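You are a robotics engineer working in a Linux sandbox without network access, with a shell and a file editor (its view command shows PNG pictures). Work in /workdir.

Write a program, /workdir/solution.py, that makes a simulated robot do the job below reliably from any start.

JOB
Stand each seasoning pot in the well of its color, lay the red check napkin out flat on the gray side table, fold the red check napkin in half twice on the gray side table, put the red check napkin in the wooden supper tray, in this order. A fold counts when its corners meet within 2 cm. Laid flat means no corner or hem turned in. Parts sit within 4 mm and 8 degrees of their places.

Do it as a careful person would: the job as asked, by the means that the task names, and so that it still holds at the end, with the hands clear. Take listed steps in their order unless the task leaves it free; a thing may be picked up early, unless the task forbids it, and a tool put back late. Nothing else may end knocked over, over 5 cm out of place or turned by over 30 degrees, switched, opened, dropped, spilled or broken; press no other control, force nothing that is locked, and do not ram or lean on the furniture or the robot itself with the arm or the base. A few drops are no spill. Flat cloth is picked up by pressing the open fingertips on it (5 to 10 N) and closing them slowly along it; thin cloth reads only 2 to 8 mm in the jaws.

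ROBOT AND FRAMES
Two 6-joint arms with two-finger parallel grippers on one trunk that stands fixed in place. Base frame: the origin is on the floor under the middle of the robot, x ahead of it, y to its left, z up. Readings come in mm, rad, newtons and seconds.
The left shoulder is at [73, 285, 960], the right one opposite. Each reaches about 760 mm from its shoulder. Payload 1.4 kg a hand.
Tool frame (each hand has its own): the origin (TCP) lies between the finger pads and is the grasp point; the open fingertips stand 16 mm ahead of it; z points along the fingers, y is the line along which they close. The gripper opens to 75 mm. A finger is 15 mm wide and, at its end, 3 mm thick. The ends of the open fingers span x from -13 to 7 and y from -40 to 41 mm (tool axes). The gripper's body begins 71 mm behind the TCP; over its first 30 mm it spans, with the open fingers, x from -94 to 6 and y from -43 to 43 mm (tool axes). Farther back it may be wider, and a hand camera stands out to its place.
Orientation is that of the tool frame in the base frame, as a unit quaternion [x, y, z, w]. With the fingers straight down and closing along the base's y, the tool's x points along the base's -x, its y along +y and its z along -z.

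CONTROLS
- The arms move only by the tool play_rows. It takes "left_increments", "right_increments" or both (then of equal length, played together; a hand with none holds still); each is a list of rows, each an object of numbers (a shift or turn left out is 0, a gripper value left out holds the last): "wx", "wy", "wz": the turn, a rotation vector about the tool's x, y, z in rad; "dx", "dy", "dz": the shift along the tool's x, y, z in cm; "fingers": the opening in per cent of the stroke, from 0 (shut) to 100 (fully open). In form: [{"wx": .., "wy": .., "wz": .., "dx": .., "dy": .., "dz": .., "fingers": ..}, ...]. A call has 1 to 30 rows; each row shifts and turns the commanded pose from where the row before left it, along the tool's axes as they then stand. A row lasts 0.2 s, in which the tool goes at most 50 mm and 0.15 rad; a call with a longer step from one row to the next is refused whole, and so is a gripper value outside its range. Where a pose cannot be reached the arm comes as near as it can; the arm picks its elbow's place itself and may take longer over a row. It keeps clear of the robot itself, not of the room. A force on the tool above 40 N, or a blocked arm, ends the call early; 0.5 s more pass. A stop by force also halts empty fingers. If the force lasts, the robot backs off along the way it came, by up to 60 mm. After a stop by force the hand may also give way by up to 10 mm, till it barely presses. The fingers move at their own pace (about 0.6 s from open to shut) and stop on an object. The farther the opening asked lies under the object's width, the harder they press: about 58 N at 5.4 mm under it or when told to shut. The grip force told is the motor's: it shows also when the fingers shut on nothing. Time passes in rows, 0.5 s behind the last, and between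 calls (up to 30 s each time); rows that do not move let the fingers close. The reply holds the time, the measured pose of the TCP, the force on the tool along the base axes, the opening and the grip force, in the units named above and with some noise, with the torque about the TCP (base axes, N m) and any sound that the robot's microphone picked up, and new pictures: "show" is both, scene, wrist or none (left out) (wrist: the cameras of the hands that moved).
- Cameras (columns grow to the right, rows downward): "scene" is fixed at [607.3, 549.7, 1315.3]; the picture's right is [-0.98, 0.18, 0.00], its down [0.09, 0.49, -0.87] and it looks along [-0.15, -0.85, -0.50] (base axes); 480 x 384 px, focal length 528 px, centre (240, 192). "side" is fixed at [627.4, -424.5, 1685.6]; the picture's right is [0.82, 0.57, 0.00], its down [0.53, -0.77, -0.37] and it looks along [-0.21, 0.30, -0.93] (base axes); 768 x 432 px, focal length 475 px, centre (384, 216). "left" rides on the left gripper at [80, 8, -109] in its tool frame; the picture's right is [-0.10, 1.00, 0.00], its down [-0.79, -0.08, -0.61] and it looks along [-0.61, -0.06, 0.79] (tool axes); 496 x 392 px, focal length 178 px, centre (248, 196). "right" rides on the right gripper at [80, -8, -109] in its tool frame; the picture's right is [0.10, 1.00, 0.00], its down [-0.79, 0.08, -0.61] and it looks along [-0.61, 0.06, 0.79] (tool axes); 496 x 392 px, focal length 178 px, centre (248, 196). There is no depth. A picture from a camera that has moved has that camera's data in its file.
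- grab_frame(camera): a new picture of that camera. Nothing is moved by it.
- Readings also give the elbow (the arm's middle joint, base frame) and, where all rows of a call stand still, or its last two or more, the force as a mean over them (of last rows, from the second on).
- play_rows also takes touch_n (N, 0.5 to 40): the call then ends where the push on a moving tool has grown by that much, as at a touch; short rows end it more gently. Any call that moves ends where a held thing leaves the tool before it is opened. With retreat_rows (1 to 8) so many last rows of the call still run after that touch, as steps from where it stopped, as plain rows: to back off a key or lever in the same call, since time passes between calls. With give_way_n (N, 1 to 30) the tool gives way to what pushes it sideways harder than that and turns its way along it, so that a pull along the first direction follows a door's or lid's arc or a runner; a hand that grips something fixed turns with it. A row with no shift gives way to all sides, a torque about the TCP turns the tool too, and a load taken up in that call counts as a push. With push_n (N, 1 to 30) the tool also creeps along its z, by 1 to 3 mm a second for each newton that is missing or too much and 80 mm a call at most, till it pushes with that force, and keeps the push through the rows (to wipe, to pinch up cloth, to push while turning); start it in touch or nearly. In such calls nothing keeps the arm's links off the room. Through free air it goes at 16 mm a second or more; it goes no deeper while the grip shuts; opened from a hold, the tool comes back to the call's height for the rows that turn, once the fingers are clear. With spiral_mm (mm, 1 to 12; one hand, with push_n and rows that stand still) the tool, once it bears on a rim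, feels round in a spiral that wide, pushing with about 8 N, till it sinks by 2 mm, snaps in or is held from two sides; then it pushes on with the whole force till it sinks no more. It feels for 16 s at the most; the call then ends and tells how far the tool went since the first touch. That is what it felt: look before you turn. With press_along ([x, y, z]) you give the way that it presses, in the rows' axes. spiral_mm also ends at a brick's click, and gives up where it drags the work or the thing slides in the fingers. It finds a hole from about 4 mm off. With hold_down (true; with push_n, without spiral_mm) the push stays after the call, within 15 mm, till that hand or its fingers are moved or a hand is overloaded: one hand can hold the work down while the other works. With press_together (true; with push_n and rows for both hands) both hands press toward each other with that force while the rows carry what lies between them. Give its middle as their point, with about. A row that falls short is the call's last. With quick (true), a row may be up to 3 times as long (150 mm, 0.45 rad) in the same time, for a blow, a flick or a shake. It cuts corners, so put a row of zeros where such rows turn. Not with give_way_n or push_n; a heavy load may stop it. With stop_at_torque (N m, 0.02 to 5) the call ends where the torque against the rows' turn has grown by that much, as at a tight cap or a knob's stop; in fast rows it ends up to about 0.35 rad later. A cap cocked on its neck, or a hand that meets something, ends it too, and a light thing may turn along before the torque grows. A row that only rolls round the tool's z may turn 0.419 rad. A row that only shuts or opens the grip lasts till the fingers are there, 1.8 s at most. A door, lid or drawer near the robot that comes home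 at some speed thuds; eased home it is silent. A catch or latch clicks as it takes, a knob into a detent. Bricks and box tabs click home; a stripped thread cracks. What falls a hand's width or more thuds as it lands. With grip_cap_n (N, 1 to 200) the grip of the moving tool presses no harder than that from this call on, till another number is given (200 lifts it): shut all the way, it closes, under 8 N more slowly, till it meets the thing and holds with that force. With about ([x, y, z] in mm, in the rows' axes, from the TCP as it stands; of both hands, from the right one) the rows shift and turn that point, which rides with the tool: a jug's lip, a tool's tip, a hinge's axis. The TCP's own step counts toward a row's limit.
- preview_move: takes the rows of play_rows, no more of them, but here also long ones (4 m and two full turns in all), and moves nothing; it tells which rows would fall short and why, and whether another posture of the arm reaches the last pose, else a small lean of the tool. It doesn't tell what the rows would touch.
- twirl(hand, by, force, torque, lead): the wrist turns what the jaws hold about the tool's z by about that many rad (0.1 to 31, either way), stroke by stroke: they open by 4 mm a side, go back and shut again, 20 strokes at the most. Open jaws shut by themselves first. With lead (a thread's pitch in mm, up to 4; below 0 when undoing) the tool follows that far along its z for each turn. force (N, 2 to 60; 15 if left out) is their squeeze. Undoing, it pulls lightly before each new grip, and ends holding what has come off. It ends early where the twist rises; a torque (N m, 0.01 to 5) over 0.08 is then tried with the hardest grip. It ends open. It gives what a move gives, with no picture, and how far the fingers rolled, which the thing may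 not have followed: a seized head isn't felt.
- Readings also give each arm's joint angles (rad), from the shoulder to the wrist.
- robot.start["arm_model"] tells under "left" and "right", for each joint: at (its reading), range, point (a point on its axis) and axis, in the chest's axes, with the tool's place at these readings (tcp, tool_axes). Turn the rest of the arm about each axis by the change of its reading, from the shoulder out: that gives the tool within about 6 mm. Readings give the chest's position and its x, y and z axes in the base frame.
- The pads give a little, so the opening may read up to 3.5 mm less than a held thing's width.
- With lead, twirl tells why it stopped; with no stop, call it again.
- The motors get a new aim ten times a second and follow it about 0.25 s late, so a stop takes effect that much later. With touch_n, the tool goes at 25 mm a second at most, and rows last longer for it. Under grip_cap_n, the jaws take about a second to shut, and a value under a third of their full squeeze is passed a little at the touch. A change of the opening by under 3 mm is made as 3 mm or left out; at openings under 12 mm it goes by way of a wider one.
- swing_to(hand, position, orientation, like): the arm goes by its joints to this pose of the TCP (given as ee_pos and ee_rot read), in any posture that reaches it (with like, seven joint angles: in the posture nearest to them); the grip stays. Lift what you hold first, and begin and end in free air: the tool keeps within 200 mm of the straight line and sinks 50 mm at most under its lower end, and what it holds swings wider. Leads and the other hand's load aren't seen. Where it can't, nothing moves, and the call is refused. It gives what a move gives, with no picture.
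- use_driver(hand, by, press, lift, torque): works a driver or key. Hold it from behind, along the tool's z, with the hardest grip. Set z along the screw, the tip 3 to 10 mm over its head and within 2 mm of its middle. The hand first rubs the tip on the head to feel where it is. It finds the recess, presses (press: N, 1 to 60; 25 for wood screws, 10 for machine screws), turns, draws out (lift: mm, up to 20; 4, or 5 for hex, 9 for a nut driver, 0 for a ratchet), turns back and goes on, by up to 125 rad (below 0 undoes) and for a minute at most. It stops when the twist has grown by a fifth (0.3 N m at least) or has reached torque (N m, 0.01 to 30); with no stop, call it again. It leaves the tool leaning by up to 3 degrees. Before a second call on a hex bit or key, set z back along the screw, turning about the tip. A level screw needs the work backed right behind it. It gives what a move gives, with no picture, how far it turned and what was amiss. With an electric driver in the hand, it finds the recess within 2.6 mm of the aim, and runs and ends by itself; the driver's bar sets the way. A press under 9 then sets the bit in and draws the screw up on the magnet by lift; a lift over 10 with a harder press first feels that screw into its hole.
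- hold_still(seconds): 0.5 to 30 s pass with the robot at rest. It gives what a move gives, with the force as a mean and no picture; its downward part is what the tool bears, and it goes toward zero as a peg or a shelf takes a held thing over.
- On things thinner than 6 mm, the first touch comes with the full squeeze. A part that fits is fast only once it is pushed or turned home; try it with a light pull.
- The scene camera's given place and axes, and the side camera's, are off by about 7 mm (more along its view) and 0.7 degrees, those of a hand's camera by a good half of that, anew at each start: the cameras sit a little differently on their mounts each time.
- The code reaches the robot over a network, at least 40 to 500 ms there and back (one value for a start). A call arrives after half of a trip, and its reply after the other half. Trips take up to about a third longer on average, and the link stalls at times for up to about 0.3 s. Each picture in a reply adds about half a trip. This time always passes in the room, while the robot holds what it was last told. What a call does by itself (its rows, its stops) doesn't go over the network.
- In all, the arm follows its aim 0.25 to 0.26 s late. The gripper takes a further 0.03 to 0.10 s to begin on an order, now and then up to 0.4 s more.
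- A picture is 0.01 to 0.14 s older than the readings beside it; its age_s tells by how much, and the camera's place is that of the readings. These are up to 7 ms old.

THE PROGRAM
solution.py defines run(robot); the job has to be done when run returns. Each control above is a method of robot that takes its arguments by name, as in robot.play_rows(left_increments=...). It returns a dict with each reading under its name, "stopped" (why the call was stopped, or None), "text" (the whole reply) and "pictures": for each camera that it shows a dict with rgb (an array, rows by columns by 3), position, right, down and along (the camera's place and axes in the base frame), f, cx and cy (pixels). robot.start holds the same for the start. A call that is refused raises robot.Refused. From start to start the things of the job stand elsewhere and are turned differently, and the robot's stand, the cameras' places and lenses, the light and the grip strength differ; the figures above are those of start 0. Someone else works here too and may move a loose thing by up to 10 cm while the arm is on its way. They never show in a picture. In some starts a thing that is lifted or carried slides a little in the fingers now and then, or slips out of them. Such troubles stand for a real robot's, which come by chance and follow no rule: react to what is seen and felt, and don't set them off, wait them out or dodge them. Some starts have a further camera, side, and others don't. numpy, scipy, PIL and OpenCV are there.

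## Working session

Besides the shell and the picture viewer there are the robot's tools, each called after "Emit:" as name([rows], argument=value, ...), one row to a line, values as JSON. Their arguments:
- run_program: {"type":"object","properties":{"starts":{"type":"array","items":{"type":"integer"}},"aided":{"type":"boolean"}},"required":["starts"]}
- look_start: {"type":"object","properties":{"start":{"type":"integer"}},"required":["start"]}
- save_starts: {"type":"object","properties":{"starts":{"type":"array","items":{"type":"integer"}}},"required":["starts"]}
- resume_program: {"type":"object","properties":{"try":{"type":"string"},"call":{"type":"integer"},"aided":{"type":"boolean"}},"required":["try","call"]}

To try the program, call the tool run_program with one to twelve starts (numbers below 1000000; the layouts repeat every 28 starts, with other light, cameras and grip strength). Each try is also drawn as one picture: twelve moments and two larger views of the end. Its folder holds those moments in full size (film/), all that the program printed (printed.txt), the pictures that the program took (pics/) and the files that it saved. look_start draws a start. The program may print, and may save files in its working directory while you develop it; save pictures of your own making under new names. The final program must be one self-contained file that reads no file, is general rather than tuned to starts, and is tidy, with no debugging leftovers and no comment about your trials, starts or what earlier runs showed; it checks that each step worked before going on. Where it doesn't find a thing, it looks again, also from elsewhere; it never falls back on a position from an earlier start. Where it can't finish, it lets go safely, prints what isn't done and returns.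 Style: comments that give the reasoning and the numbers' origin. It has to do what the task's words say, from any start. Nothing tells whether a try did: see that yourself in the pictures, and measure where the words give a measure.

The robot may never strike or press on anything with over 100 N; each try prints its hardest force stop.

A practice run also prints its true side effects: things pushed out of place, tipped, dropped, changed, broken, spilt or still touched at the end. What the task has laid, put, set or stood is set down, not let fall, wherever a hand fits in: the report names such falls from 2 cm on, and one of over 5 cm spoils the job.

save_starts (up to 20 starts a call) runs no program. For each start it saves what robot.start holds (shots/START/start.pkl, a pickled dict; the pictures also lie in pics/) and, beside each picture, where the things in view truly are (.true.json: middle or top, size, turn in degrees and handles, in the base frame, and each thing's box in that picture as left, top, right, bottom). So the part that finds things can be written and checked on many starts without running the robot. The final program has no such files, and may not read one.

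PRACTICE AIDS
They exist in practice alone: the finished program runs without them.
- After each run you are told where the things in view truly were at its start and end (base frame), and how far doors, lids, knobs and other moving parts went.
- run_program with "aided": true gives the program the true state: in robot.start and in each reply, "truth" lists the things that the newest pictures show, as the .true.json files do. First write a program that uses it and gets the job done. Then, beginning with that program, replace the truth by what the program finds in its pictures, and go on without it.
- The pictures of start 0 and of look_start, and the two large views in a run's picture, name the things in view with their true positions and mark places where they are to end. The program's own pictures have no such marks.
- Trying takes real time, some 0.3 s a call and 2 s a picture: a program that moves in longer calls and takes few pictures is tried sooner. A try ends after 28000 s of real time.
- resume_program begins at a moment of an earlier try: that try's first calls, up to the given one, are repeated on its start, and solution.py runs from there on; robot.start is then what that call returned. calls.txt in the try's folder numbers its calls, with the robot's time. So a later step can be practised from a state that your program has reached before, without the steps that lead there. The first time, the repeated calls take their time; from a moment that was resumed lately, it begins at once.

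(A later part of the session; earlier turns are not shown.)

Emit:
run_program(starts=[140,141,142,143,144,145,146,147,148,149,150,151], aided=true)

```text
start 140: the program ran to its end; ended at 1532 s after 806 calls; force stops 0; side effects: none; picture: runs/123_start140/film.png
truly, at the start (base frame, mm): white seasoning pot middle [400.0, -352.0, 768.0], turned -81.0 degrees; black seasoning pot middle [431.0, -206.0, 768.0], turned -16.0 degrees; red seasoning pot middle [360.0, -457.0, 768.0], turned -40.0 degrees; green seasoning pot middle [460.0, -122.0, 768.0], turned 116.0 degrees; red check napkin middle [564.0, -43.0, 760.0], its own corners [[528.0, -45.0, 751.0], [586.0, -106.0, 741.0], [626.0, -69.0, 741.0], [582.0, 73.0, 742.0]], 19% lying open; gray side table top [535.0, 65.0, 740.0], turned -90.0 degrees; wooden supper tray top [607.0, -380.0, 745.0], turned -90.0 degrees; piston ring middle [470.0, 170.0, 744.0], turned -90.0 degrees; wooden supper tray middle [580.0, -380.0, 752.0], turned -90.0 degrees; hand wheel middle [397.0, 285.0, 747.0], turned -90.0 degrees; piston middle [475.0, 255.0, 757.0], turned -90.0 degrees; roll of ground lamb middle [560.0, 167.0, 777.0], turned -90.0 degrees; small ceramic coaster middle [560.0, 167.0, 743.0], turned 0.0 degrees; stuffer barrel middle [560.0, 249.0, 782.0], turned -90.0 degrees; stuffing nozzle middle [400.0, 382.0, 750.0], turned 0.0 degrees
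truly, at the end (base frame, mm): white seasoning pot middle [469.0, -299.0, 774.0], turned -96.0 degrees; black seasoning pot middle [469.0, -354.0, 774.0], turned 75.0 degrees; red seasoning pot middle [468.0, -406.0, 774.0], turned -40.0 degrees; green seasoning pot middle [468.0, -461.0, 774.0], turned 136.0 degrees; red check napkin middle [488.0, -25.0, 743.0], its own corners [[616.0, 63.0, 741.0], [360.0, 86.0, 757.0], [353.0, -176.0, 744.0], [613.0, -102.0, 741.0]], 88% lying open; gray side table top [535.0, 65.0, 740.0], turned -90.0 degrees; wooden supper tray top [607.0, -380.0, 745.0], turned -90.0 degrees; roll of ground lamb middle [560.0, 167.0, 777.0], turned -90.0 degrees; small ceramic coaster middle [560.0, 167.0, 743.0], turned 0.0 degrees; wooden supper tray middle [580.0, -380.0, 752.0], turned -90.0 degrees; piston ring middle [470.0, 170.0, 744.0], turned -90.0 degrees; stuffer barrel middle [560.0, 249.0, 782.0], turned -90.0 degrees; piston middle [475.0, 255.0, 757.0], turned -90.0 degrees; hand wheel middle [397.0, 285.0, 747.0], turned -90.0 degrees; leaflet middle [679.0, 385.0, 887.0], turned -90.0 degrees; stuffer base middle [523.0, 385.0, 820.0], turned -90.0 degrees
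0.19 0.24 0.27 0.35 0.41 0.43 (stopped in row 4 (left hand): the held t) 0.68 0.77 0.97 0.98 0.88 0.9 0.96 0.88 0.91 0.98 END the napkin is not laid flat

start 141: the program ran to its end; ended at 2087 s after 1087 calls; force stops 0; side effects: none; picture: runs/123_start141/film.png
truly, at the start (base frame, mm): white seasoning pot middle [321.0, -299.0, 768.0], turned 87.0 degrees; black seasoning pot middle [359.0, -157.0, 768.0], turned 9.0 degrees; red seasoning pot middle [346.0, -380.0, 768.0], turned -90.0 degrees; green seasoning pot middle [331.0, -216.0, 768.0], turned -114.0 degrees; red check napkin middle [485.0, -67.0, 758.0], its own corners [[423.0, -73.0, 745.0], [472.0, -153.0, 741.0], [546.0, -97.0, 741.0], [483.0, 70.0, 741.0]], 24% lying open; gray side table top [485.0, 115.0, 740.0], turned -90.0 degrees; wooden supper tray top [557.0, -330.0, 745.0], turned -90.0 degrees; piston ring middle [420.0, 220.0, 744.0], turned -90.0 degrees; roll of ground lamb middle [510.0, 217.0, 777.0], turned -90.0 degrees; wooden supper tray middle [530.0, -330.0, 752.0], turned -90.0 degrees; small ceramic coaster middle [510.0, 217.0, 743.0], turned 0.0 degrees; piston middle [425.0, 305.0, 757.0], turned -90.0 degrees; hand wheel middle [347.0, 335.0, 747.0], turned -90.0 degrees; stuffer barrel middle [510.0, 299.0, 782.0], turned -90.0 degrees
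truly, at the end (base frame, mm): white seasoning pot middle [418.0, -248.0, 774.0], turned 88.0 degrees; black seasoning pot middle [420.0, -304.0, 774.0], turned 99.0 degrees; red seasoning pot middle [419.0, -357.0, 774.0], turned -90.0 degrees; green seasoning pot middle [420.0, -411.0, 774.0], turned -25.0 degrees; red check napkin middle [445.0, -46.0, 742.0], its own corners [[597.0, -183.0, 748.0], [335.0, -165.0, 750.0], [293.0, 95.0, 744.0], [555.0, 84.0, 741.0]], 95% lying open; gray side table top [485.0, 115.0, 740.0], turned -90.0 degrees; wooden supper tray top [557.0, -330.0, 745.0], turned -90.0 degrees; roll of ground lamb middle [510.0, 217.0, 777.0], turned -90.0 degrees; small ceramic coaster middle [510.0, 217.0, 743.0], turned 0.0 degrees; wooden supper tray middle [530.0, -330.0, 752.0], turned -90.0 degrees; stuffer barrel middle [510.0, 299.0, 782.0], turned -90.0 degrees; piston ring middle [420.0, 220.0, 744.0], turned -90.0 degrees; piston middle [425.0, 305.0, 757.0], turned -90.0 degrees; hand wheel middle [347.0, 335.0, 747.0], turned -90.0 degrees; leaflet middle [629.0, 435.0, 887.0], turned -90.0 degrees; stuffer base middle [473.0, 435.0, 820.0], turned -90.0 degrees
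0.24 0.37 0.91 0.95 0.94 0.97 0.95 0.94 0.94 0.95 0.93 0.9 0.94 0.92 0.89 0.96 0.94 0.95 fl259 fl261 fl255 fl255 fl255 fl255 fl255 0.92 END the napkin is not laid flat

start 142: the program ran to its end; ended at 1281 s after 902 calls; force stops 3, the hardest at 45 N; side effects: check napkin on the floor; picture: runs/123_start142/film.png
truly, at the start (base frame, mm): white seasoning pot middle [329.0, -428.0, 768.0], turned -112.0 degrees; black seasoning pot middle [310.0, -197.0, 768.0], turned -134.0 degrees; red seasoning pot middle [338.0, -493.0, 768.0], turned 104.0 degrees; green seasoning pot middle [311.0, -328.0, 768.0], turned 124.0 degrees; red check napkin middle [563.0, -46.0, 759.0], its own corners [[503.0, -40.0, 743.0], [545.0, -116.0, 741.0], [611.0, -105.0, 741.0], [561.0, 63.0, 741.0]], 21% lying open; gray side table top [485.0, 65.0, 740.0], turned -90.0 degrees; wooden supper tray top [557.0, -380.0, 745.0], turned -90.0 degrees; wooden supper tray middle [530.0, -380.0, 752.0], turned -90.0 degrees; piston ring middle [420.0, 170.0, 744.0], turned -90.0 degrees; roll of ground lamb middle [510.0, 167.0, 777.0], turned -90.0 degrees; small ceramic coaster middle [510.0, 167.0, 743.0], turned 0.0 degrees; piston middle [425.0, 255.0, 757.0], turned -90.0 degrees; hand wheel middle [347.0, 285.0, 747.0], turned -90.0 degrees; stuffer barrel middle [510.0, 249.0, 782.0], turned -90.0 degrees
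truly, at the end (base frame, mm): white seasoning pot middle [375.0, -68.0, 774.0], turned -115.0 degrees; black seasoning pot middle [376.0, -121.0, 774.0], turned -131.0 degrees; red seasoning pot middle [376.0, -175.0, 774.0], turned 177.0 degrees; green seasoning pot middle [375.0, -228.0, 774.0], turned 131.0 degrees; red check napkin middle [182.0, 269.0, 13.0], its own corners [[154.0, 134.0, 47.0], [144.0, 299.0, 8.0], [169.0, 378.0, 1.0], [343.0, 197.0, 1.0]], 48% lying open; gray side table top [485.0, 65.0, 740.0], turned -90.0 degrees; wooden supper tray top [514.0, -147.0, 745.0], turned -90.0 degrees; hand wheel middle [347.0, 285.0, 747.0], turned -90.0 degrees; stuffing nozzle middle [350.0, 382.0, 750.0], turned 0.0 degrees; spindle middle [355.0, 490.0, 784.0], turned 0.0 degrees; spindle holder middle [355.0, 490.0, 755.0], turned -90.0 degrees; piston middle [425.0, 255.0, 757.0], turned -90.0 degrees; piston ring middle [420.0, 170.0, 744.0], turned -90.0 degrees; stuffer base middle [473.0, 385.0, 820.0], turned -90.0 degrees; brass nut middle [333.0, 557.0, 747.0], turned 0.0 degrees; stuffer barrel middle [510.0, 249.0, 782.0], turned -90.0 degrees
0.21 0.24 0.35 0.73 BAY[83, 170, 204, 224, 249, 251] None False BAY[83, 170, 204, 224, 249, 251] None False BAY[83, 170, 204, 224, 249, 251] None False BAY[83, 170, 204, 224, 249, 251] None False BAY[83, 170, 204, 224, 249, 251] None False BAY[83, 170, 204, 224, 249, 251] None False BAY[83, 170, 204, 224, 249, 251] None False BAY[83, 170, 204, 224, 249, 251] None False BAY[83, 170, 204, 224, 249, 251] None False 0.48 (stopped in row 2 (left hand): the force ) 0.48 (stopped in row 1 (left hand): the force ) 0.48 (stopped in row 2 (right hand): the force) BAY[83, 170, 204, 224, 249, 251] None False BAY[83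, 170, 204, 224, 249, 251] None False BAY[83, 170, 204, 224, 249, 251] None None BAY[83, 170, 204, 224, 249, 251] None False BAY[83, 170, 204, 224, 249, 251] None False BAY[83, 170, 204, 224, 249, 251] None None BAY[83, 170, 204, 224, 249, 251] None False BAY[83, 170, 204, 224, 249, 251] None False BAY[83, 170, 204, 224, 249, 251] None False BAY[83, 170, 204, 224, 249, 251] None False END the napkin is not laid flat

start 143: the program ran to its end; ended at 1900 s after 980 calls; force stops 0; side effects: none; picture: runs/123_start143/film.png
truly, at the start (base frame, mm): white seasoning pot middle [364.0, -115.0, 768.0], turned 25.0 degrees; black seasoning pot middle [348.0, -172.0, 768.0], turned -169.0 degrees; red seasoning pot middle [343.0, -420.0, 768.0], turned -83.0 degrees; green seasoning pot middle [334.0, -265.0, 768.0], turned 175.0 degrees; red check napkin middle [453.0, 10.0, 762.0], its own corners [[399.0, 4.0, 741.0], [447.0, -70.0, 741.0], [501.0, -39.0, 755.0], [434.0, 132.0, 741.0]], 19% lying open; gray side table top [485.0, 115.0, 740.0], turned -90.0 degrees; wooden supper tray top [557.0, -330.0, 745.0], turned -90.0 degrees; piston ring middle [420.0, 220.0, 744.0], turned -90.0 degrees; wooden supper tray middle [530.0, -330.0, 752.0], turned -90.0 degrees; roll of ground lamb middle [510.0, 217.0, 777.0], turned -90.0 degrees; small ceramic coaster middle [510.0, 217.0, 743.0], turned 0.0 degrees; piston middle [425.0, 305.0, 757.0], turned -90.0 degrees; hand wheel middle [347.0, 335.0, 747.0], turned -90.0 degrees; stuffer barrel middle [510.0, 299.0, 782.0], turned -90.0 degrees; stuffing nozzle middle [350.0, 432.0, 750.0], turned 0.0 degrees
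truly, at the end (base frame, mm): white seasoning pot middle [418.0, -248.0, 774.0], turned -5.0 degrees; black seasoning pot middle [420.0, -302.0, 774.0], turned 157.0 degrees; red seasoning pot middle [418.0, -356.0, 774.0], turned 9.0 degrees; green seasoning pot middle [419.0, -410.0, 774.0], turned 175.0 degrees; red check napkin middle [421.0, -3.0, 744.0], its own corners [[258.0, 12.0, 736.0], [282.0, 59.0, 741.0], [568.0, 82.0, 758.0], [461.0, -19.0, 741.0]], 52% lying open; gray side table top [485.0, 115.0, 740.0], turned -90.0 degrees; wooden supper tray top [557.0, -330.0, 745.0], turned -90.0 degrees; roll of ground lamb middle [510.0, 217.0, 777.0], turned -90.0 degrees; small ceramic coaster middle [510.0, 217.0, 743.0], turned 0.0 degrees; piston ring middle [420.0, 220.0, 744.0], turned -90.0 degrees; stuffer barrel middle [510.0, 299.0, 782.0], turned -90.0 degrees; piston middle [425.0, 305.0, 757.0], turned -90.0 degrees; wooden supper tray middle [530.0, -330.0, 752.0], turned -90.0 degrees; hand wheel middle [347.0, 335.0, 747.0], turned -90.0 degrees; leaflet middle [629.0, 435.0, 887.0], turned -90.0 degrees; stuffer base middle [473.0, 435.0, 820.0], turned -90.0 degrees
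0.19 0.22 0.29 0.24 0.39 0.51 0.45 0.46 0.45 0.45 0.89 0.94 fl278 fl273 st27 st27 st27 st27 st26 st27 st27 st27 0.48 END the napkin is not laid flat

start 144: the program ran to its end; ended at 2227 s after 1431 calls; force stops 15, the hardest at 54 N; side effects: su tray tipped; su tray on the floor; su pepper on the floor; su paprika on the floor; check napkin on the floor; st lamb was pushed out of place; picture: runs/123_start144/film.png
truly, at the start (base frame, mm): white seasoning pot middle [375.0, -416.0, 768.0], turned -114.0 degrees; black seasoning pot middle [424.0, -107.0, 768.0], turned 159.0 degrees; red seasoning pot middle [358.0, -482.0, 768.0], turned -145.0 degrees; green seasoning pot middle [377.0, -335.0, 768.0], turned -61.0 degrees; red check napkin middle [566.0, -34.0, 759.0], its own corners [[525.0, -70.0, 744.0], [604.0, -113.0, 741.0], [628.0, -66.0, 745.0], [497.0, 96.0, 746.0]], 22% lying open; gray side table top [535.0, 65.0, 740.0], turned -90.0 degrees; wooden supper tray top [607.0, -380.0, 745.0], turned -90.0 degrees; piston ring middle [470.0, 170.0, 744.0], turned -90.0 degrees; wooden supper tray middle [580.0, -380.0, 752.0], turned -90.0 degrees; hand wheel middle [397.0, 285.0, 747.0], turned -90.0 degrees; roll of ground lamb middle [560.0, 167.0, 777.0], turned -90.0 degrees; piston middle [475.0, 255.0, 757.0], turned -90.0 degrees; small ceramic coaster middle [560.0, 167.0, 743.0], turned 0.0 degrees; stuffer barrel middle [560.0, 249.0, 782.0], turned -90.0 degrees
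truly, at the end (base frame, mm): white seasoning pot middle [497.0, 25.0, 757.0], turned 162.0 degrees; black seasoning pot middle [128.0, 220.0, 17.0], turned -102.0 degrees; red seasoning pot middle [213.0, 318.0, 17.0], turned -78.0 degrees; green seasoning pot middle [146.0, 84.0, 63.0], turned -158.0 degrees; red check napkin middle [233.0, 359.0, 12.0], its own corners [[371.0, 378.0, 4.0], [175.0, 360.0, 1.0], [144.0, 398.0, 1.0], [361.0, 417.0, 18.0]], 26% lying open; gray side table top [535.0, 65.0, 740.0], turned -90.0 degrees; wooden supper tray top [17.0, 208.0, 87.0], turned -91.0 degrees; hand wheel middle [397.0, 285.0, 747.0], turned -90.0 degrees; stuffing nozzle middle [400.0, 382.0, 750.0], turned 0.0 degrees; spindle middle [405.0, 490.0, 784.0], turned 0.0 degrees; piston middle [462.0, 260.0, 757.0], turned -84.0 degrees; spindle holder middle [405.0, 490.0, 755.0], turned -90.0 degrees; roll of ground lamb middle [505.0, 283.0, 771.0], turned -91.0 degrees; brass nut middle [383.0, 557.0, 747.0], turned 0.0 degrees; piston ring middle [470.0, 170.0, 744.0], turned -90.0 degrees; stuffer base middle [523.0, 385.0, 820.0], turned -90.0 degrees
0.22 0.54 0.92 0.96 0.97 0.95 BAY[41, 46, 195, 199, 222, 232] None False BAY[41, 46, 195, 199, 222, 232] None False 0.29 (stopped in row 1 (left hand): the force ) 0.29 (stopped in row 2 (right hand): the force) 0.29 0.29 (stopped in row 3 (left hand): the held t) 0.29 (stopped in row 3 (left hand): the force ) 0.29 0.29 (stopped in row 2 (right hand): the force) 0.29 0.29 0.29 (stopped in row 1 (left hand): the force ) 0.29 (stopped in row 2 (right hand): the force) 0.29 (stopped in row 1 (left hand): the force ) 0.29 0.29 0.29 (stopped in row 2 (right hand): the force) 0.29 0.29 0.29 0.29 (stopped in row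 2 (right hand): the force) 0.29 (stopped in row 1 (left hand): the force ) 0.29 0.29 (stopped in row 1 (left hand): the force ) 0.29 (stopped in row 2 (right hand): the force) 0.29 0.29 0.29 0.29 (stopped in row 2 (right hand): the force) 0.29 BAY[43, 49, 195, 197, 218, 228] None None BAY[43, 49, 195, 197, 218, 228] None None BAY[43, 49, 195, 197, 218, 228] None None BAY[43, 49, 195, 197, 218, 228] None None BAY[43, 49, 195, 197, 218, 228] None None BAY[43, 49, 195, 197, 218, 228] None None END the napkin is not laid flat

start 145: the program ran to its end; ended at 1470 s after 817 calls; force stops 0; side effects: none; picture: runs/123_start145/film.png
truly, at the start (base frame, mm): white seasoning pot middle [345.0, -388.0, 768.0], turned -59.0 degrees; black seasoning pot middle [333.0, -273.0, 768.0], turned 123.0 degrees; red seasoning pot middle [313.0, -474.0, 768.0], turned 106.0 degrees; green seasoning pot middle [343.0, -176.0, 768.0], turned 4.0 degrees; red check napkin middle [476.0, -38.0, 759.0], its own corners [[421.0, -47.0, 745.0], [481.0, -111.0, 741.0], [541.0, -50.0, 766.0], [486.0, 98.0, 741.0]], 23% lying open; gray side table top [485.0, 65.0, 740.0], turned -90.0 degrees; wooden supper tray top [557.0, -380.0, 745.0], turned -90.0 degrees; wooden supper tray middle [530.0, -380.0, 752.0], turned -90.0 degrees; piston ring middle [420.0, 170.0, 744.0], turned -90.0 degrees; roll of ground lamb middle [510.0, 167.0, 777.0], turned -90.0 degrees; hand wheel middle [347.0, 285.0, 747.0], turned -90.0 degrees; piston middle [425.0, 255.0, 757.0], turned -90.0 degrees; small ceramic coaster middle [510.0, 167.0, 743.0], turned 0.0 degrees; stuffer barrel middle [510.0, 249.0, 782.0], turned -90.0 degrees; stuffing nozzle middle [350.0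, 382.0, 750.0], turned 0.0 degrees
truly, at the end (base frame, mm): white seasoning pot middle [419.0, -298.0, 774.0], turned 31.0 degrees; black seasoning pot middle [420.0, -352.0, 774.0], turned 122.0 degrees; red seasoning pot middle [418.0, -406.0, 774.0], turned 92.0 degrees; green seasoning pot middle [420.0, -460.0, 774.0], turned 4.0 degrees; red check napkin middle [389.0, 33.0, 744.0], its own corners [[297.0, -25.0, 741.0], [481.0, 121.0, 741.0], [493.0, 45.0, 741.0], [274.0, -81.0, 712.0]], 45% lying open; gray side table top [485.0, 65.0, 740.0], turned -90.0 degrees; wooden supper tray top [557.0, -380.0, 745.0], turned -90.0 degrees; piston ring middle [420.0, 170.0, 744.0], turned -90.0 degrees; piston middle [425.0, 255.0, 757.0], turned -90.0 degrees; roll of ground lamb middle [510.0, 167.0, 777.0], turned -90.0 degrees; small ceramic coaster middle [510.0, 167.0, 743.0], turned 0.0 degrees; stuffer barrel middle [510.0, 249.0, 782.0], turned -90.0 degrees; stuffer base middle [473.0, 385.0, 820.0], turned -90.0 degrees; wooden supper tray middle [530.0, -380.0, 752.0], turned -90.0 degrees
0.23 0.24 0.48 0.66 (the napkin has slipped) 0.25 0.34 0.89 0.9 (stopped in row 3 (right hand): the held ) 0.8 0.76 0.81 0.77 0.77 0.46 0.47 0.47 END the napkin is not laid flat

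start 146: the program ran to its end; ended at 1469 s after 836 calls; force stops 0; side effects: none; picture: runs/123_start146/film.png
truly, at the start (base frame, mm): white seasoning pot middle [245.0, -316.0, 768.0], turned -4.0 degrees; black seasoning pot middle [294.0, -382.0, 768.0], turned 66.0 degrees; red seasoning pot middle [256.0, -237.0, 768.0], turned -7.0 degrees; green seasoning pot middle [297.0, -172.0, 768.0], turned -3.0 degrees; red check napkin middle [423.0, 13.0, 761.0], its own corners [[377.0, 27.0, 741.0], [411.0, -65.0, 741.0], [456.0, -42.0, 742.0], [459.0, 134.0, 741.0]], 21% lying open; gray side table top [435.0, 115.0, 740.0], turned -90.0 degrees; wooden supper tray top [507.0, -330.0, 745.0], turned -90.0 degrees; wooden supper tray middle [480.0, -330.0, 752.0], turned -90.0 degrees; piston ring middle [370.0, 220.0, 744.0], turned -90.0 degrees; roll of ground lamb middle [460.0, 217.0, 777.0], turned -90.0 degrees; small ceramic coaster middle [460.0, 217.0, 743.0], turned 0.0 degrees; piston middle [375.0, 305.0, 757.0], turned -90.0 degrees; stuffer barrel middle [460.0, 299.0, 782.0], turned -90.0 degrees; hand wheel middle [297.0, 335.0, 747.0], turned -90.0 degrees
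truly, at the end (base frame, mm): white seasoning pot middle [369.0, -248.0, 774.0], turned 116.0 degrees; black seasoning pot middle [370.0, -303.0, 774.0], turned 22.0 degrees; red seasoning pot middle [368.0, -358.0, 774.0], turned -142.0 degrees; green seasoning pot middle [370.0, -411.0, 774.0], turned -3.0 degrees; red check napkin middle [398.0, -23.0, 742.0], its own corners [[517.0, -192.0, 745.0], [240.0, -143.0, 746.0], [276.0, 147.0, 741.0], [529.0, 60.0, 740.0]], 94% lying open; gray side table top [435.0, 115.0, 740.0], turned -90.0 degrees; wooden supper tray top [507.0, -330.0, 745.0], turned -90.0 degrees; roll of ground lamb middle [460.0, 217.0, 777.0], turned -90.0 degrees; small ceramic coaster middle [460.0, 217.0, 743.0], turned 0.0 degrees; wooden supper tray middle [480.0, -330.0, 752.0], turned -90.0 degrees; stuffer barrel middle [460.0, 299.0, 782.0], turned -90.0 degrees; piston ring middle [370.0, 220.0, 744.0], turned -90.0 degrees; piston middle [375.0, 305.0, 757.0], turned -90.0 degrees; hand wheel middle [297.0, 335.0, 747.0], turned -90.0 degrees; leaflet middle [579.0, 435.0, 887.0], turned -90.0 degrees; stuffer base middle [423.0, 435.0, 820.0], turned -90.0 degrees
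0.21 0.31 0.53 (the right hand has no way to [510. -82. ) 0.3 0.42 0.77 0.8 0.75 0.78 0.82 fl284 fl285 st44 st44 st45 0.34 0.71 END the napkin is not laid flat

start 147: the program ran to its end; ended at 2034 s after 1239 calls; force stops 0; side effects: none; picture: runs/123_start147/film.png
truly, at the start (base frame, mm): white seasoning pot middle [454.0, -269.0, 768.0], turned -70.0 degrees; black seasoning pot middle [349.0, -370.0, 768.0], turned -85.0 degrees; red seasoning pot middle [324.0, -436.0, 768.0], turned -49.0 degrees; green seasoning pot middle [292.0, -379.0, 768.0], turned 1.0 degrees; red check napkin middle [510.0, -151.0, 763.0], its own corners [[446.0, -130.0, 741.0], [469.0, -227.0, 741.0], [569.0, -169.0, 741.0], [537.0, -32.0, 741.0]], 22% lying open; gray side table top [485.0, 15.0, 740.0], turned -90.0 degrees; wooden supper tray top [557.0, -430.0, 745.0], turned -90.0 degrees; piston ring middle [420.0, 120.0, 744.0], turned -90.0 degrees; roll of ground lamb middle [510.0, 117.0, 777.0], turned -90.0 degrees; hand wheel middle [347.0, 235.0, 747.0], turned -90.0 degrees; piston middle [425.0, 205.0, 757.0], turned -90.0 degrees; small ceramic coaster middle [510.0, 117.0, 743.0], turned 0.0 degrees; stuffer barrel middle [510.0, 199.0, 782.0], turned -90.0 degrees; wooden supper tray middle [530.0, -430.0, 752.0], turned -90.0 degrees; stuffing nozzle middle [350.0, 332.0, 750.0], turned 0.0 degrees
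truly, at the end (base frame, mm): white seasoning pot middle [420.0, -349.0, 774.0], turned -70.0 degrees; black seasoning pot middle [419.0, -402.0, 774.0], turned -10.0 degrees; red seasoning pot middle [418.0, -456.0, 774.0], turned 11.0 degrees; green seasoning pot middle [419.0, -512.0, 774.0], turned 15.0 degrees; red check napkin middle [454.0, -140.0, 742.0], its own corners [[594.0, -289.0, 741.0], [308.0, -269.0, 744.0], [316.0, 17.0, 741.0], [569.0, -28.0, 762.0]], 93% lying open; gray side table top [485.0, 15.0, 740.0], turned -90.0 degrees; wooden supper tray top [557.0, -430.0, 745.0], turned -90.0 degrees; roll of ground lamb middle [510.0, 117.0, 777.0], turned -90.0 degrees; small ceramic coaster middle [510.0, 117.0, 743.0], turned 0.0 degrees; piston ring middle [420.0, 120.0, 744.0], turned -90.0 degrees; wooden supper tray middle [530.0, -430.0, 752.0], turned -90.0 degrees; stuffer barrel middle [510.0, 199.0, 782.0], turned -90.0 degrees; piston middle [425.0, 205.0, 757.0], turned -90.0 degrees; hand wheel middle [347.0, 235.0, 747.0], turned -90.0 degrees; leaflet middle [629.0, 335.0, 887.0], turned -90.0 degrees; stuffer base middle [473.0, 335.0, 820.0], turned -90.0 degrees
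0.22 0.3 0.37 0.85 0.92 0.92 fl258 fl278 fl231 fl229 fl229 0.92 fl282 fl276 fl231 fl229 fl229 0.89 fl277 fl272 fl232 fl230 fl229 0.92 fl277 fl275 fl230 fl230 fl230 0.93 END the napkin is not laid flat

start 148: the program ran to its end; ended at 1579 s after 854 calls; force stops 0; side effects: none; picture: runs/123_start148/film.png
truly, at the start (base frame, mm): white seasoning pot middle [368.0, -444.0, 768.0], turned 72.0 degrees; black seasoning pot middle [411.0, -136.0, 768.0], turned 63.0 degrees; red seasoning pot middle [388.0, -383.0, 768.0], turned -131.0 degrees; green seasoning pot middle [390.0, -257.0, 768.0], turned 27.0 degrees; red check napkin middle [611.0, -31.0, 765.0], its own corners [[561.0, -13.0, 741.0], [585.0, -108.0, 741.0], [646.0, -93.0, 741.0], [623.0, 86.0, 741.0]], 20% lying open; gray side table top [535.0, 65.0, 740.0], turned -90.0 degrees; wooden supper tray top [607.0, -380.0, 745.0], turned -90.0 degrees; piston ring middle [470.0, 170.0, 744.0], turned -90.0 degrees; wooden supper tray middle [580.0, -380.0, 752.0], turned -90.0 degrees; hand wheel middle [397.0, 285.0, 747.0], turned -90.0 degrees; roll of ground lamb middle [560.0, 167.0, 777.0], turned -90.0 degrees; piston middle [475.0, 255.0, 757.0], turned -90.0 degrees; small ceramic coaster middle [560.0, 167.0, 743.0], turned 0.0 degrees; stuffer barrel middle [560.0, 249.0, 782.0], turned -90.0 degrees
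truly, at the end (base frame, mm): white seasoning pot middle [469.0, -300.0, 774.0], turned 117.0 degrees; black seasoning pot middle [468.0, -352.0, 774.0], turned 63.0 degrees; red seasoning pot middle [470.0, -406.0, 774.0], turned -71.0 degrees; green seasoning pot middle [470.0, -460.0, 774.0], turned 27.0 degrees; red check napkin middle [466.0, 17.0, 745.0], its own corners [[598.0, 128.0, 741.0], [443.0, 8.0, 772.0], [369.0, 93.0, 746.0], [320.0, 58.0, 744.0]], 46% lying open; gray side table top [535.0, 65.0, 740.0], turned -90.0 degrees; wooden supper tray top [607.0, -380.0, 745.0], turned -90.0 degrees; hand wheel middle [397.0, 285.0, 747.0], turned -90.0 degrees; stuffing nozzle middle [400.0, 382.0, 750.0], turned 0.0 degrees; piston middle [475.0, 255.0, 757.0], turned -90.0 degrees; piston ring middle [470.0, 170.0, 744.0], turned -90.0 degrees; stuffer base middle [523.0, 385.0, 820.0], turned -90.0 degrees; stuffer barrel middle [560.0, 249.0, 782.0], turned -90.0 degrees; wooden supper tray middle [580.0, -380.0, 752.0], turned -90.0 degrees; roll of ground lamb middle [560.0, 167.0, 777.0], turned -90.0 degrees; crossbar middle [493.0, 560.0, 746.0], turned -90.0 degrees
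0.2 0.21 0.23 0.25 0.39 0.47 0.8 0.89 0.89 0.94 0.93 fl283 st28 st27 st27 st28 st26 st28 0.47 (the left hand has no way to [569.  40. 7) END the napkin is not laid flat

start 149: the program ran to its end; ended at 1804 s after 954 calls; force stops 0; side effects: none; picture: runs/123_start149/film.png
truly, at the start (base frame, mm): white seasoning pot middle [346.0, -505.0, 768.0], turned 146.0 degrees; black seasoning pot middle [380.0, -275.0, 768.0], turned -149.0 degrees; red seasoning pot middle [338.0, -586.0, 768.0], turned 33.0 degrees; green seasoning pot middle [322.0, -404.0, 768.0], turned 15.0 degrees; red check napkin middle [538.0, -178.0, 759.0], its own corners [[482.0, -189.0, 741.0], [546.0, -257.0, 742.0], [597.0, -215.0, 755.0], [525.0, -35.0, 741.0]], 24% lying open; gray side table top [485.0, -35.0, 740.0], turned -90.0 degrees; wooden supper tray top [557.0, -480.0, 745.0], turned -90.0 degrees; wooden supper tray middle [530.0, -480.0, 752.0], turned -90.0 degrees; piston ring middle [420.0, 70.0, 744.0], turned -90.0 degrees; roll of ground lamb middle [510.0, 67.0, 777.0], turned -90.0 degrees; hand wheel middle [347.0, 185.0, 747.0], turned -90.0 degrees; piston middle [425.0, 155.0, 757.0], turned -90.0 degrees; small ceramic coaster middle [510.0, 67.0, 743.0], turned 0.0 degrees; stuffer barrel middle [510.0, 149.0, 782.0], turned -90.0 degrees; stuffing nozzle middle [350.0, 282.0, 750.0], turned 0.0 degrees
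truly, at the end (base frame, mm): white seasoning pot middle [420.0, -399.0, 774.0], turned 161.0 degrees; black seasoning pot middle [419.0, -452.0, 774.0], turned -149.0 degrees; red seasoning pot middle [418.0, -507.0, 774.0], turned 93.0 degrees; green seasoning pot middle [420.0, -560.0, 774.0], turned 15.0 degrees; red check napkin middle [404.0, -137.0, 741.0], its own corners [[558.0, -268.0, 748.0], [270.0, -287.0, 741.0], [256.0, 7.0, 727.0], [492.0, -39.0, 749.0]], 94% lying open; gray side table top [485.0, -35.0, 740.0], turned -90.0 degrees; wooden supper tray top [557.0, -480.0, 745.0], turned -90.0 degrees; piston ring middle [420.0, 70.0, 744.0], turned -90.0 degrees; hand wheel middle [347.0, 185.0, 747.0], turned -90.0 degrees; piston middle [425.0, 155.0, 757.0], turned -90.0 degrees; roll of ground lamb middle [510.0, 67.0, 777.0], turned -90.0 degrees; small ceramic coaster middle [510.0, 67.0, 743.0], turned 0.0 degrees; stuffer barrel middle [510.0, 149.0, 782.0], turned -90.0 degrees; stuffing nozzle middle [350.0, 282.0, 750.0], turned 0.0 degrees; wooden supper tray middle [530.0, -480.0, 752.0], turned -90.0 degrees; stuffer base middle [473.0, 285.0, 820.0], turned -90.0 degrees
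0.24 0.42 0.92 0.93 0.94 0.93 0.94 0.93 0.93 0.93 0.94 0.94 0.94 0.94 0.95 0.95 0.94 0.94 0.95 0.95 0.95 0.95 0.94 END the napkin is not laid flat

start 150: the program ran to its end; ended at 1611 s after 928 calls; force stops 0; side effects: none; picture: runs/123_start150/film.png
truly, at the start (base frame, mm): white seasoning pot middle [329.0, -483.0, 768.0], turned -54.0 degrees; black seasoning pot middle [328.0, -318.0, 768.0], turned -29.0 degrees; red seasoning pot middle [320.0, -549.0, 768.0], turned 21.0 degrees; green seasoning pot middle [392.0, -276.0, 768.0], turned -112.0 degrees; red check napkin middle [516.0, -100.0, 756.0], its own corners [[459.0, -115.0, 741.0], [514.0, -184.0, 741.0], [575.0, -143.0, 741.0], [492.0, 26.0, 741.0]], 24% lying open; gray side table top [485.0, 15.0, 740.0], turned -90.0 degrees; wooden supper tray top [557.0, -430.0, 745.0], turned -90.0 degrees; wooden supper tray middle [530.0, -430.0, 752.0], turned -90.0 degrees; piston ring middle [420.0, 120.0, 744.0], turned -90.0 degrees; roll of ground lamb middle [510.0, 117.0, 777.0], turned -90.0 degrees; small ceramic coaster middle [510.0, 117.0, 743.0], turned 0.0 degrees; hand wheel middle [347.0, 235.0, 747.0], turned -90.0 degrees; piston middle [425.0, 205.0, 757.0], turned -90.0 degrees; stuffer barrel middle [510.0, 199.0, 782.0], turned -90.0 degrees; stuffing nozzle middle [350.0, 332.0, 750.0], turned 0.0 degrees
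truly, at the end (base frame, mm): white seasoning pot middle [420.0, -349.0, 774.0], turned -84.0 degrees; black seasoning pot middle [383.0, -284.0, 757.0], turned 160.0 degrees; red seasoning pot middle [420.0, -456.0, 774.0], turned 96.0 degrees; green seasoning pot middle [420.0, -511.0, 774.0], turned -112.0 degrees; red check napkin middle [451.0, -135.0, 742.0], its own corners [[593.0, -282.0, 741.0], [316.0, -262.0, 745.0], [310.0, 19.0, 741.0], [535.0, -72.0, 741.0]], 91% lying open; gray side table top [485.0, 15.0, 740.0], turned -90.0 degrees; wooden supper tray top [557.0, -430.0, 745.0], turned -90.0 degrees; roll of ground lamb middle [510.0, 117.0, 777.0], turned -90.0 degrees; small ceramic coaster middle [510.0, 117.0, 743.0], turned 0.0 degrees; piston ring middle [420.0, 120.0, 744.0], turned -90.0 degrees; wooden supper tray middle [530.0, -430.0, 752.0], turned -90.0 degrees; stuffer barrel middle [510.0, 199.0, 782.0], turned -90.0 degrees; piston middle [425.0, 205.0, 757.0], turned -90.0 degrees; hand wheel middle [347.0, 235.0, 747.0], turned -90.0 degrees; leaflet middle [629.0, 335.0, 887.0], turned -90.0 degrees; stuffer base middle [473.0, 335.0, 820.0], turned -90.0 degrees
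POTS not seated: the black pot
0.24 0.34 0.34 0.35 0.75 0.76 0.94 0.97 0.95 0.89 0.93 0.93 0.91 0.92 0.9 0.91 0.92 END the napkin is not laid flat

start 151: the program ran to its end; ended at 1700 s after 944 calls; force stops 1, the hardest at 42 N; side effects: none; picture: runs/123_start151/film.png
truly, at the start (base frame, mm): white seasoning pot middle [345.0, -416.0, 768.0], turned 70.0 degrees; black seasoning pot middle [341.0, -324.0, 768.0], turned -121.0 degrees; red seasoning pot middle [311.0, -495.0, 768.0], turned 68.0 degrees; green seasoning pot middle [407.0, -169.0, 768.0], turned 29.0 degrees; red check napkin middle [509.0, -111.0, 755.0], its own corners [[462.0, -123.0, 755.0], [521.0, -186.0, 742.0], [574.0, -138.0, 745.0], [516.0, 27.0, 742.0]], 23% lying open; gray side table top [485.0, 65.0, 740.0], turned -90.0 degrees; wooden supper tray top [557.0, -380.0, 745.0], turned -90.0 degrees; piston ring middle [420.0, 170.0, 744.0], turned -90.0 degrees; roll of ground lamb middle [510.0, 167.0, 777.0], turned -90.0 degrees; wooden supper tray middle [530.0, -380.0, 752.0], turned -90.0 degrees; small ceramic coaster middle [510.0, 167.0, 743.0], turned 0.0 degrees; piston middle [425.0, 255.0, 757.0], turned -90.0 degrees; hand wheel middle [347.0, 285.0, 747.0], turned -90.0 degrees; stuffer barrel middle [510.0, 249.0, 782.0], turned -90.0 degrees
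truly, at the end (base frame, mm): white seasoning pot middle [418.0, -299.0, 774.0], turned 25.0 degrees; black seasoning pot middle [419.0, -353.0, 774.0], turned -120.0 degrees; red seasoning pot middle [418.0, -406.0, 774.0], turned 98.0 degrees; green seasoning pot middle [418.0, -460.0, 774.0], turned 29.0 degrees; red check napkin middle [442.0, -83.0, 741.0], its own corners [[303.0, -227.0, 754.0], [587.0, -226.0, 741.0], [589.0, 65.0, 741.0], [293.0, 59.0, 741.0]], 98% lying open; gray side table top [485.0, 65.0, 740.0], turned -90.0 degrees; wooden supper tray top [557.0, -380.0, 745.0], turned -90.0 degrees; roll of ground lamb middle [510.0, 167.0, 777.0], turned -90.0 degrees; small ceramic coaster middle [510.0, 167.0, 743.0], turned 0.0 degrees; wooden supper tray middle [530.0, -380.0, 752.0], turned -90.0 degrees; stuffer barrel middle [510.0, 249.0, 782.0], turned -90.0 degrees; piston ring middle [420.0, 170.0, 744.0], turned -90.0 degrees; piston middle [425.0, 255.0, 757.0], turned -90.0 degrees; hand wheel middle [347.0, 285.0, 747.0], turned -90.0 degrees; leaflet middle [629.0, 385.0, 887.0], turned -90.0 degrees; stuffer base middle [473.0, 385.0, 820.0], turned -90.0 degrees
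0.23 0.44 (the napkin has slipped) 0.24 (stopped in row 5 (right hand): the force) 0.25 0.66 0.68 0.9 0.93 fl288 fl283 fl283 fl283 fl282 fl282 fl282 0.9 fl284 fl285 fl285 fl285 fl285 fl285 0.93 END the napkin is not laid flat
```

```bash
cd /workdir; for s in 151 143 148; do echo "== $s"; awk '/STATE flat/{f=1} f' runs/123_start$s/log.txt | grep -v '^NAP\|pressed\|options' | cut -c1-200 | head -46; done
```

```text
== 151
STATE flat 288.1562076374549 [361] folds 0 area 1.0 steps 0 None
OP slide [[-241.0, 472.0], [-244.0, 219.0]] None
   slide [([-183.0, 470.0], (-90, 4)), ([-186.0, 218.0], (90, 12))] {'left': np.float64(5.728465942195612), 'right': np.float64(5.434166394375666)}
   lag [array([0.5, 1.8, 2.3]), array([-0.6,  0.2,  1.7])]
STATE flat 282.5084069545542 [332] folds 0 area 0.95 steps 1 None
OP slide [[-289.0, 438.0], [-287.0, 188.0]] None
   slide [([-227.0, 440.0], (-89, 12)), ([-225.0, 186.0], (91, 12))] {'left': np.float64(7.47186286454621), 'right': np.float64(2.8493801921509885)}
   lag [array([ 1.1, -1.2,  3.5]), array([-1.1, -0. ,  1. ])]
STATE flat 282.52079569475944 [336] folds 0 area 0.95 steps 2 None
OP slide [[-289.0, 434.0], [-279.0, 191.0]] None
   slide [([-227.0, 440.0], (-89, 12)), ([-225.0, 187.0], (91, 12))] {'left': np.float64(7.008067913640957), 'right': np.float64(3.011601440392269)}
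   lag [array([ 2.5, -2.1,  3.6]), array([-2. , -1. ,  1.2])]
STATE flat 282.52079569475944 [329] folds 0 area 0.95 steps 3 None
OP slide [[-289.0, 435.0], [-287.0, 189.0]] None
   slide [([-227.0, 440.0], (-89, 12)), ([-225.0, 187.0], (91, 12))] {'left': np.float64(6.37515909356398), 'right': np.float64(3.385037800582836)}
   lag [array([ 0.5, -0.3,  3.1]), array([1.9, 0.8, 1.5])]
STATE flat 282.4075069823747 [332] folds 0 area 0.95 steps 4 None
OP slide [[-290.0, 436.0], [-287.0, 189.0]] None
   slide [([-227.0, 440.0], (-89, 12)), ([-226.0, 188.0], (91, 12))] {'left': np.float64(7.2858669570579195), 'right': np.float64(3.291758712539149)}
   lag [array([ 0.4, -0.8,  3.5]), array([1.6, 0.7, 1.5])]
STATE flat 282.4075069823747 [331] folds 0 area 0.95 steps 5 None
OP slide [[-290.0, 435.0], [-287.0, 188.0]] None
   slide [([-227.0, 440.0], (-89, 12)), ([-225.0, 187.0], (91, 12))] {'left': np.float64(5.984048042394647), 'right': np.float64(2.707343449318614)}
   lag [array([ 0.2, -0. ,  2.5]), array([1. , 1.2, 1.4])]
STATE flat 282.4075069823747 [330] folds 0 area 0.95 steps 6 None
OP scoopSheet [[-289.0, 434.0], [-286.0, 188.0]] (35, (-21, 0), [(-90, 29), (90, 21)])
   close left [ 1.7 -5.7] 0.14
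   close right [-0.5  0.5] 0.05
   low w 74.6 74.9 tips [-250.1  433.8   -6.1] [-248.6  187.9   -7.1] [[-280, 167, -8], [10, 165, 1], [9, 457, 10], [-272, 456, -18]]
   shut w 0.0 2.6 tips [-268.3  434.4    8.2] [-266.   188.8    7.9] [[-268, 177, 24], [-11, 154, 1], [7, 446, 10], [-264, 452, -27]]
OP undo
STATE open 0.9 [323] folds 0 area 0.9 steps 8 None
OP wide -3 604 313 [[-18.0, 216.0], [-6.0, 408.0]]
   close right [-1.  -1.5] 0.01
   close left [-5.2 -9. ] 0.04
   pinched [-1.5 -1.3 -1.8] w 2.4 t 1196.8
   pinched [-0.8  3.2  4.3] w 2.2 t 1217.1
   taut 208 192 2.4 2.4
STATE flat 284.29737951659 [356] folds 0 area 0.98 steps 0 None
OP slide [[-224.0, 427.0], [-224.0, 175.0]] None
   slide [([-166.0, 429.0], (-90, 12)), ([-167.0, 175.0], (90, 12))] {'left': np.float64(7.437732525540696), 'right': np.float64(4.480225282732704)}
   lag [array([-0. ,  0.4,  2.9]), array([-0.3, -0.6,  1.6])]
STATE flat 285.01754331970517 [330] folds 0 area 0.94 steps 1 None
OP slide [[-290.0, 439.0], [-286.0, 186.0]] None
   slide [([-227.0, 441.0], (-90, 12)), ([-227.0, 187.0], (90, 12))] {'left': np.float64(6.370978504298705), 'right': np.float64(4.319854749279102)}
   lag [array([ 0.5, -0.5,  3.2]), array([1.9, 0.7, 1.6])]
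== 143
STATE flat 278.3469058567025 [360] folds 0 area 0.95 steps 0 None
OP slide [[-237.0, 439.0], [-248.0, 185.0]] None
   slide [([-180.0, 434.0], (-92, 12)), ([-186.0, 185.0], (88, 12))] {'left': np.float64(5.6531704178593145), 'right': np.float64(5.702828542729549)}
   lag [array([ 1.4, -0.9,  4.1]), array([-0.1, -1. ,  1.5])]
STATE flat 273.2727575152708 [354] folds 0 area 0.93 steps 1 None
OP scoopSheet [[-281.0, 435.0], [-277.0, 187.0]] (29, (-21, 0), [(-90, 24), (90, 24)])
   close left [ 1.5 -4.5] 0.06
   close right [-1.5 -1.5] 0.05
   low w 74.5 75.1 tips [-242.1  434.3   -6.7] [-241.3  187.8   -7.5] [[7, 469, 6], [-273, 443, -2], [-264, 170, -12], [12, 178, 1]]
   shut w 1.8 2.2 tips [-259.3  435.2    8.5] [-259.9  188.6    8.2] [[5, 469, 6], [-264, 428, 27], [-262, 172, 2], [9, 176, 1]]
   apex w 1.8 2.2 tips [-231.4  435.5  143.3] [-231.6  188.3  140.4] [[-85, 467, 6], [-230, 425, 165], [-237, 174, 137], [-84, 176, 1]]
   far left [-83.1 448.  743. ] 0.026484839846002504
   far right [-85.8 197.3 743. ] 0.012750081280664736
   over w 1.8 2.2 tips [-119.4  440.6   29.6] [-123.   194.3   27.4] [[-85, 467, 6], [-108, 430, 52], [-126, 179, 23], [-84, 176, 1]]
   errors {'left': array([-0.6,  1.7, -0.6]), 'right': array([0.3, 0.7, 1.6])} [(-89, 20), (84, 27)]
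   down w 1.8 2.2 tips [-115.3  443.4    9.9] [-117.4  195.9   11.3] [[-85, 467, 6], [-104, 432, 31], [-118, 179, 6], [-88, 174, 1]]
STATE strip 27.313000567495326 [170] folds 1 area 0.48 steps 0 None
OP turn 88
   plans [11, 11]
   slide [([-190.0, 430.0], (-58, 12)), ([-120.0, 208.0], (-55, 19))] {'left': np.float64(7.613052636633938), 'right': np.float64(5.390458713059957)}
   TEXT ["left hand out of reach, approached as far as the arm can: row 9 (row 9: the arm would meet the robot's body; short by 5.0 mm and 0.017 rad)"]
   TEXT ["left hand out of reach, approached as far as the arm can: row 1 (row 1: the arm would meet the robot's body; short by 4.0 mm and 0.017 rad)"]
   TEXT ["left hand out of reach, approached as far as the arm can: row 1 (row 1: the arm would meet the robot's body; short by 3.0 mm and 0.017 rad)"]
   lag [array([  2.7, -11.4,   2.4]), array([-5.2, -2.6, -3.6])]
   TEXT ["left hand out of reach, approached as far as the arm can: row 1 (row 1: the arm would meet the robot's body; short by 17.0 mm and 0.0 rad)"]
STATE strip 26.870057685088806 [173] folds 1 area 0.48 steps 1 None
OP slide [[-245.0, 408.0], [-257.0, 307.0]] None
   slide [([-191.0, 404.0], (-96, 28)), ([-202.0, 301.0], (-49, 30))] {'left': np.float64(10.565527420221883), 'right': np.float64(3.825130147429263)}
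   lag [array([ 2.9, -0.9,  4.6]), array([ 0.3,  0. , -1.4])]
STATE strip 26.70205984563738 [162] folds 1 area 0.46 steps 2 None
OP slide [[-293.0, 391.0], [-291.0, 291.0]] None
   slide [([-232.0, 396.0], (-79, 25)), ([-229.0, 293.0], (-57, 30))] {'left': np.float64(7.405242333788806), 'right': np.float64(4.058822748699754)}
   lag [array([-0.3,  0.3,  4.2]), array([ 0.2,  1.4, -1. ])]
STATE strip 26.70205984563738 [162] folds 1 area 0.46 steps 3 None
OP slide [[-291.0, 391.0], [-283.0, 290.0]] None
   slide [([-229.0, 395.0], (-90, 28)), ([-228.0, 292.0], (90, 44))] {'left': np.float64(10.181275707021086), 'right': np.float64(5.591971807923301)}
   lag [array([0.2, 1.3, 5.4]), array([-0.6,  0.3,  0.5])]
STATE strip 25.787593916455254 [159] folds 1 area 0.46 steps 4 None
OP slide [[-290.0, 391.0], [-291.0, 289.0]] None
   slide [([-229.0, 393.0], (-91, 28)), ([-229.0, 291.0], (89, 44))] {'left': np.float64(9.977080466678899), 'right': np.float64(5.2636115537965225)}
   lag [array([-0.7,  1.4,  5.8]), array([-1.3, -0.1,  0.6])]
STATE strip 26.570660511172846 [164] folds 1 area 0.46 steps 5 None
OP slide [[-290.0, 390.0], [-283.0, 290.0]] None
   slide [([-229.0, 394.0], (-90, 28)), ([-228.0, 292.0], (90, 44))] {'left': np.float64(10.187639008142924), 'right': np.float64(5.691674377064601)}
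   lag [array([0.6, 1.6, 5.2]), array([-0.4, -0.3,  0.5])]
STATE strip 26.570660511172846 [162] folds 1 area 0.46 steps 6 None
== 148
STATE flat 283.09185788362055 [363] folds 0 area 0.98 steps 0 None
OP scoopSheet [[-280.0, 462.0], [-279.0, 214.0]] (18, (-28, 0), [(-90, 30), (90, 28)])
   close left [-2.5 -9.5] 0.04
   close right [-1.5 -0.5] 0.05
   low w 75.0 74.8 tips [-246.4  461.3   -7.4] [-245.5  212.5   -8.2] [[11, 175, 5], [-277, 188, -14], [-271, 476, -15], [12, 462, 4]]
   shut w 1.7 1.5 tips [-260.2  460.9    9. ] [-258.6  215.     7.4] [[11, 175, 5], [-256, 187, 20], [-256, 471, 5], [12, 462, 3]]
   apex w 1.7 1.5 tips [-231.3  460.5  141.6] [-230.2  214.2  142.5] [[-63, 193, 5], [-223, 191, 147], [-231, 467, 139], [-81, 476, 3]]
   far left [-80.8 454.6 743. ] 0.03305965366982719
   far right [-65.  215.9 743. ] 0.02753904459273068
   over w 1.7 1.5 tips [-116.   454.3   32.5] [-101.6  208.1   29.6] [[-63, 193, 5], [-94, 190, 23], [-114, 463, 31], [-81, 476, 4]]
   errors {'left': array([-1.7,  0. , -3.5]), 'right': array([-0.4, -0. , -0.6])} [(-84, 11), (93, 26)]
   down w 1.7 1.5 tips [-113.8  454.2    7.9] [-97.2 208.5  10.6] [[-62, 193, 3], [-87, 189, 6], [-112, 462, 7], [-76, 482, 5]]
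STATE strip 27.53179979587241 [166] folds 1 area 0.51 steps 0 None
OP turn 84
   plans [10, 10]
   slide [([-173.0, 458.0], (-73, 12)), ([-101.0, 224.0], (-72, 16))] {'left': np.float64(6.6361326863770955), 'right': np.float64(4.295442264548001)}
   lag [array([-1.2,  1.3,  1.8]), array([-0.6, -0.2, -6.4])]
   TEXT ['left hand out of reach, approached as far as the arm can: row 4 (row 4: the arm would meet the other arm; short by 13.0 mm and 0.0 rad)']
STATE strip 26.92582403567252 [162] folds 1 area 0.5 steps 1 None
OP slide [[-231.0, 389.0], [-237.0, 288.0]] None
   slide [([-177.0, 390.0], (-90, 28)), ([-176.0, 288.0], (-43, 30))] {'left': np.float64(10.464321279463661), 'right': np.float64(3.725550101916042)}
   lag [array([ 0.8, -1.5,  4.7]), array([ 0.8,  0.7, -1.5])]
STATE strip 27.0 [168] folds 1 area 0.48 steps 2 None
OP scoopSheet [[-287.0, 431.0], [-282.0, 328.0]] (37, (-28, 0), [(-90, 44), (90, 44)])
   close left [ -0.4 -11.8] 0.11
   close right [0.4 4.8] 0.24
   low w 75.0 74.9 tips [-251.8  430.8   -7.4] [-245.4  328.5   -8.2] [[-11, 468, 3], [0, 443, 1], [-274, 443, -27], [-277, 426, -38]]
   shut w 0.0 3.1 tips [-266.   431.2    7. ] [-255.7  333.1   13.3] [[-16, 461, 3], [-7, 435, 1], [-284, 428, -27], [-273, 411, -39]]
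OP undo
STATE strip 27.586228448267445 [153] folds 1 area 0.46 steps 4 None
OP slide [[-297.0, 435.0], [-302.0, 332.0]] None
   slide [([-217.0, 435.0], (-93, 20)), ([-221.0, 329.0], (-45, 30))] {'left': np.float64(9.195215001673887), 'right': np.float64(3.1109340309016034)}
   lag [array([-0.1,  0.8,  4.9]), array([-1.6,  1.8, -1. ])]
STATE strip 26.324893162176366 [165] folds 1 area 0.46 steps 5 None
OP scoopSheet [[-288.0, 427.0], [-276.0, 324.0]] (37, (-28, 0), [(-90, 39), (90, 51)])
   close left [ -0.5 -12.5] 0.11
   close right [-0.5  7. ] 0.22
   low w 74.8 75.0 tips [-253.9  426.5   -7. ] [-240.8  323.5   -7.9] [[-11, 461, 3], [-3, 436, 1], [-274, 439, -28], [-274, 425, -38]]
   STOP ['left', 'right'] stopped in row 2 (right hand): the held thing left the tool; the commanded pose is now the 1444.6
   shut w 0.0 2.7 tips [-267.3  426.8    8.8] [-254.3  324.9   10. ] [[-12, 462, 3], [-3, 436, 1], [-284, 424, -24], [-280, 411, -34]]
OP undo
STATE strip 27.586228448267445 [157] folds 1 area 0.47 steps 7 None
OP slide [[-292.0, 425.0], [-289.0, 323.0]] None
   slide [([-233.0, 429.0], (-90, 20)), ([-233.0, 324.0], (-56, 45))] {'left': np.float64(9.244624834455976), 'right': np.float64(3.5882246831469047)}
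   lag [array([-1.1,  0.2,  4.8]), array([ 0.1,  0.6, -0.9])]
STATE open 0.47 [162] folds 1 area 0.46 steps 8 None
```

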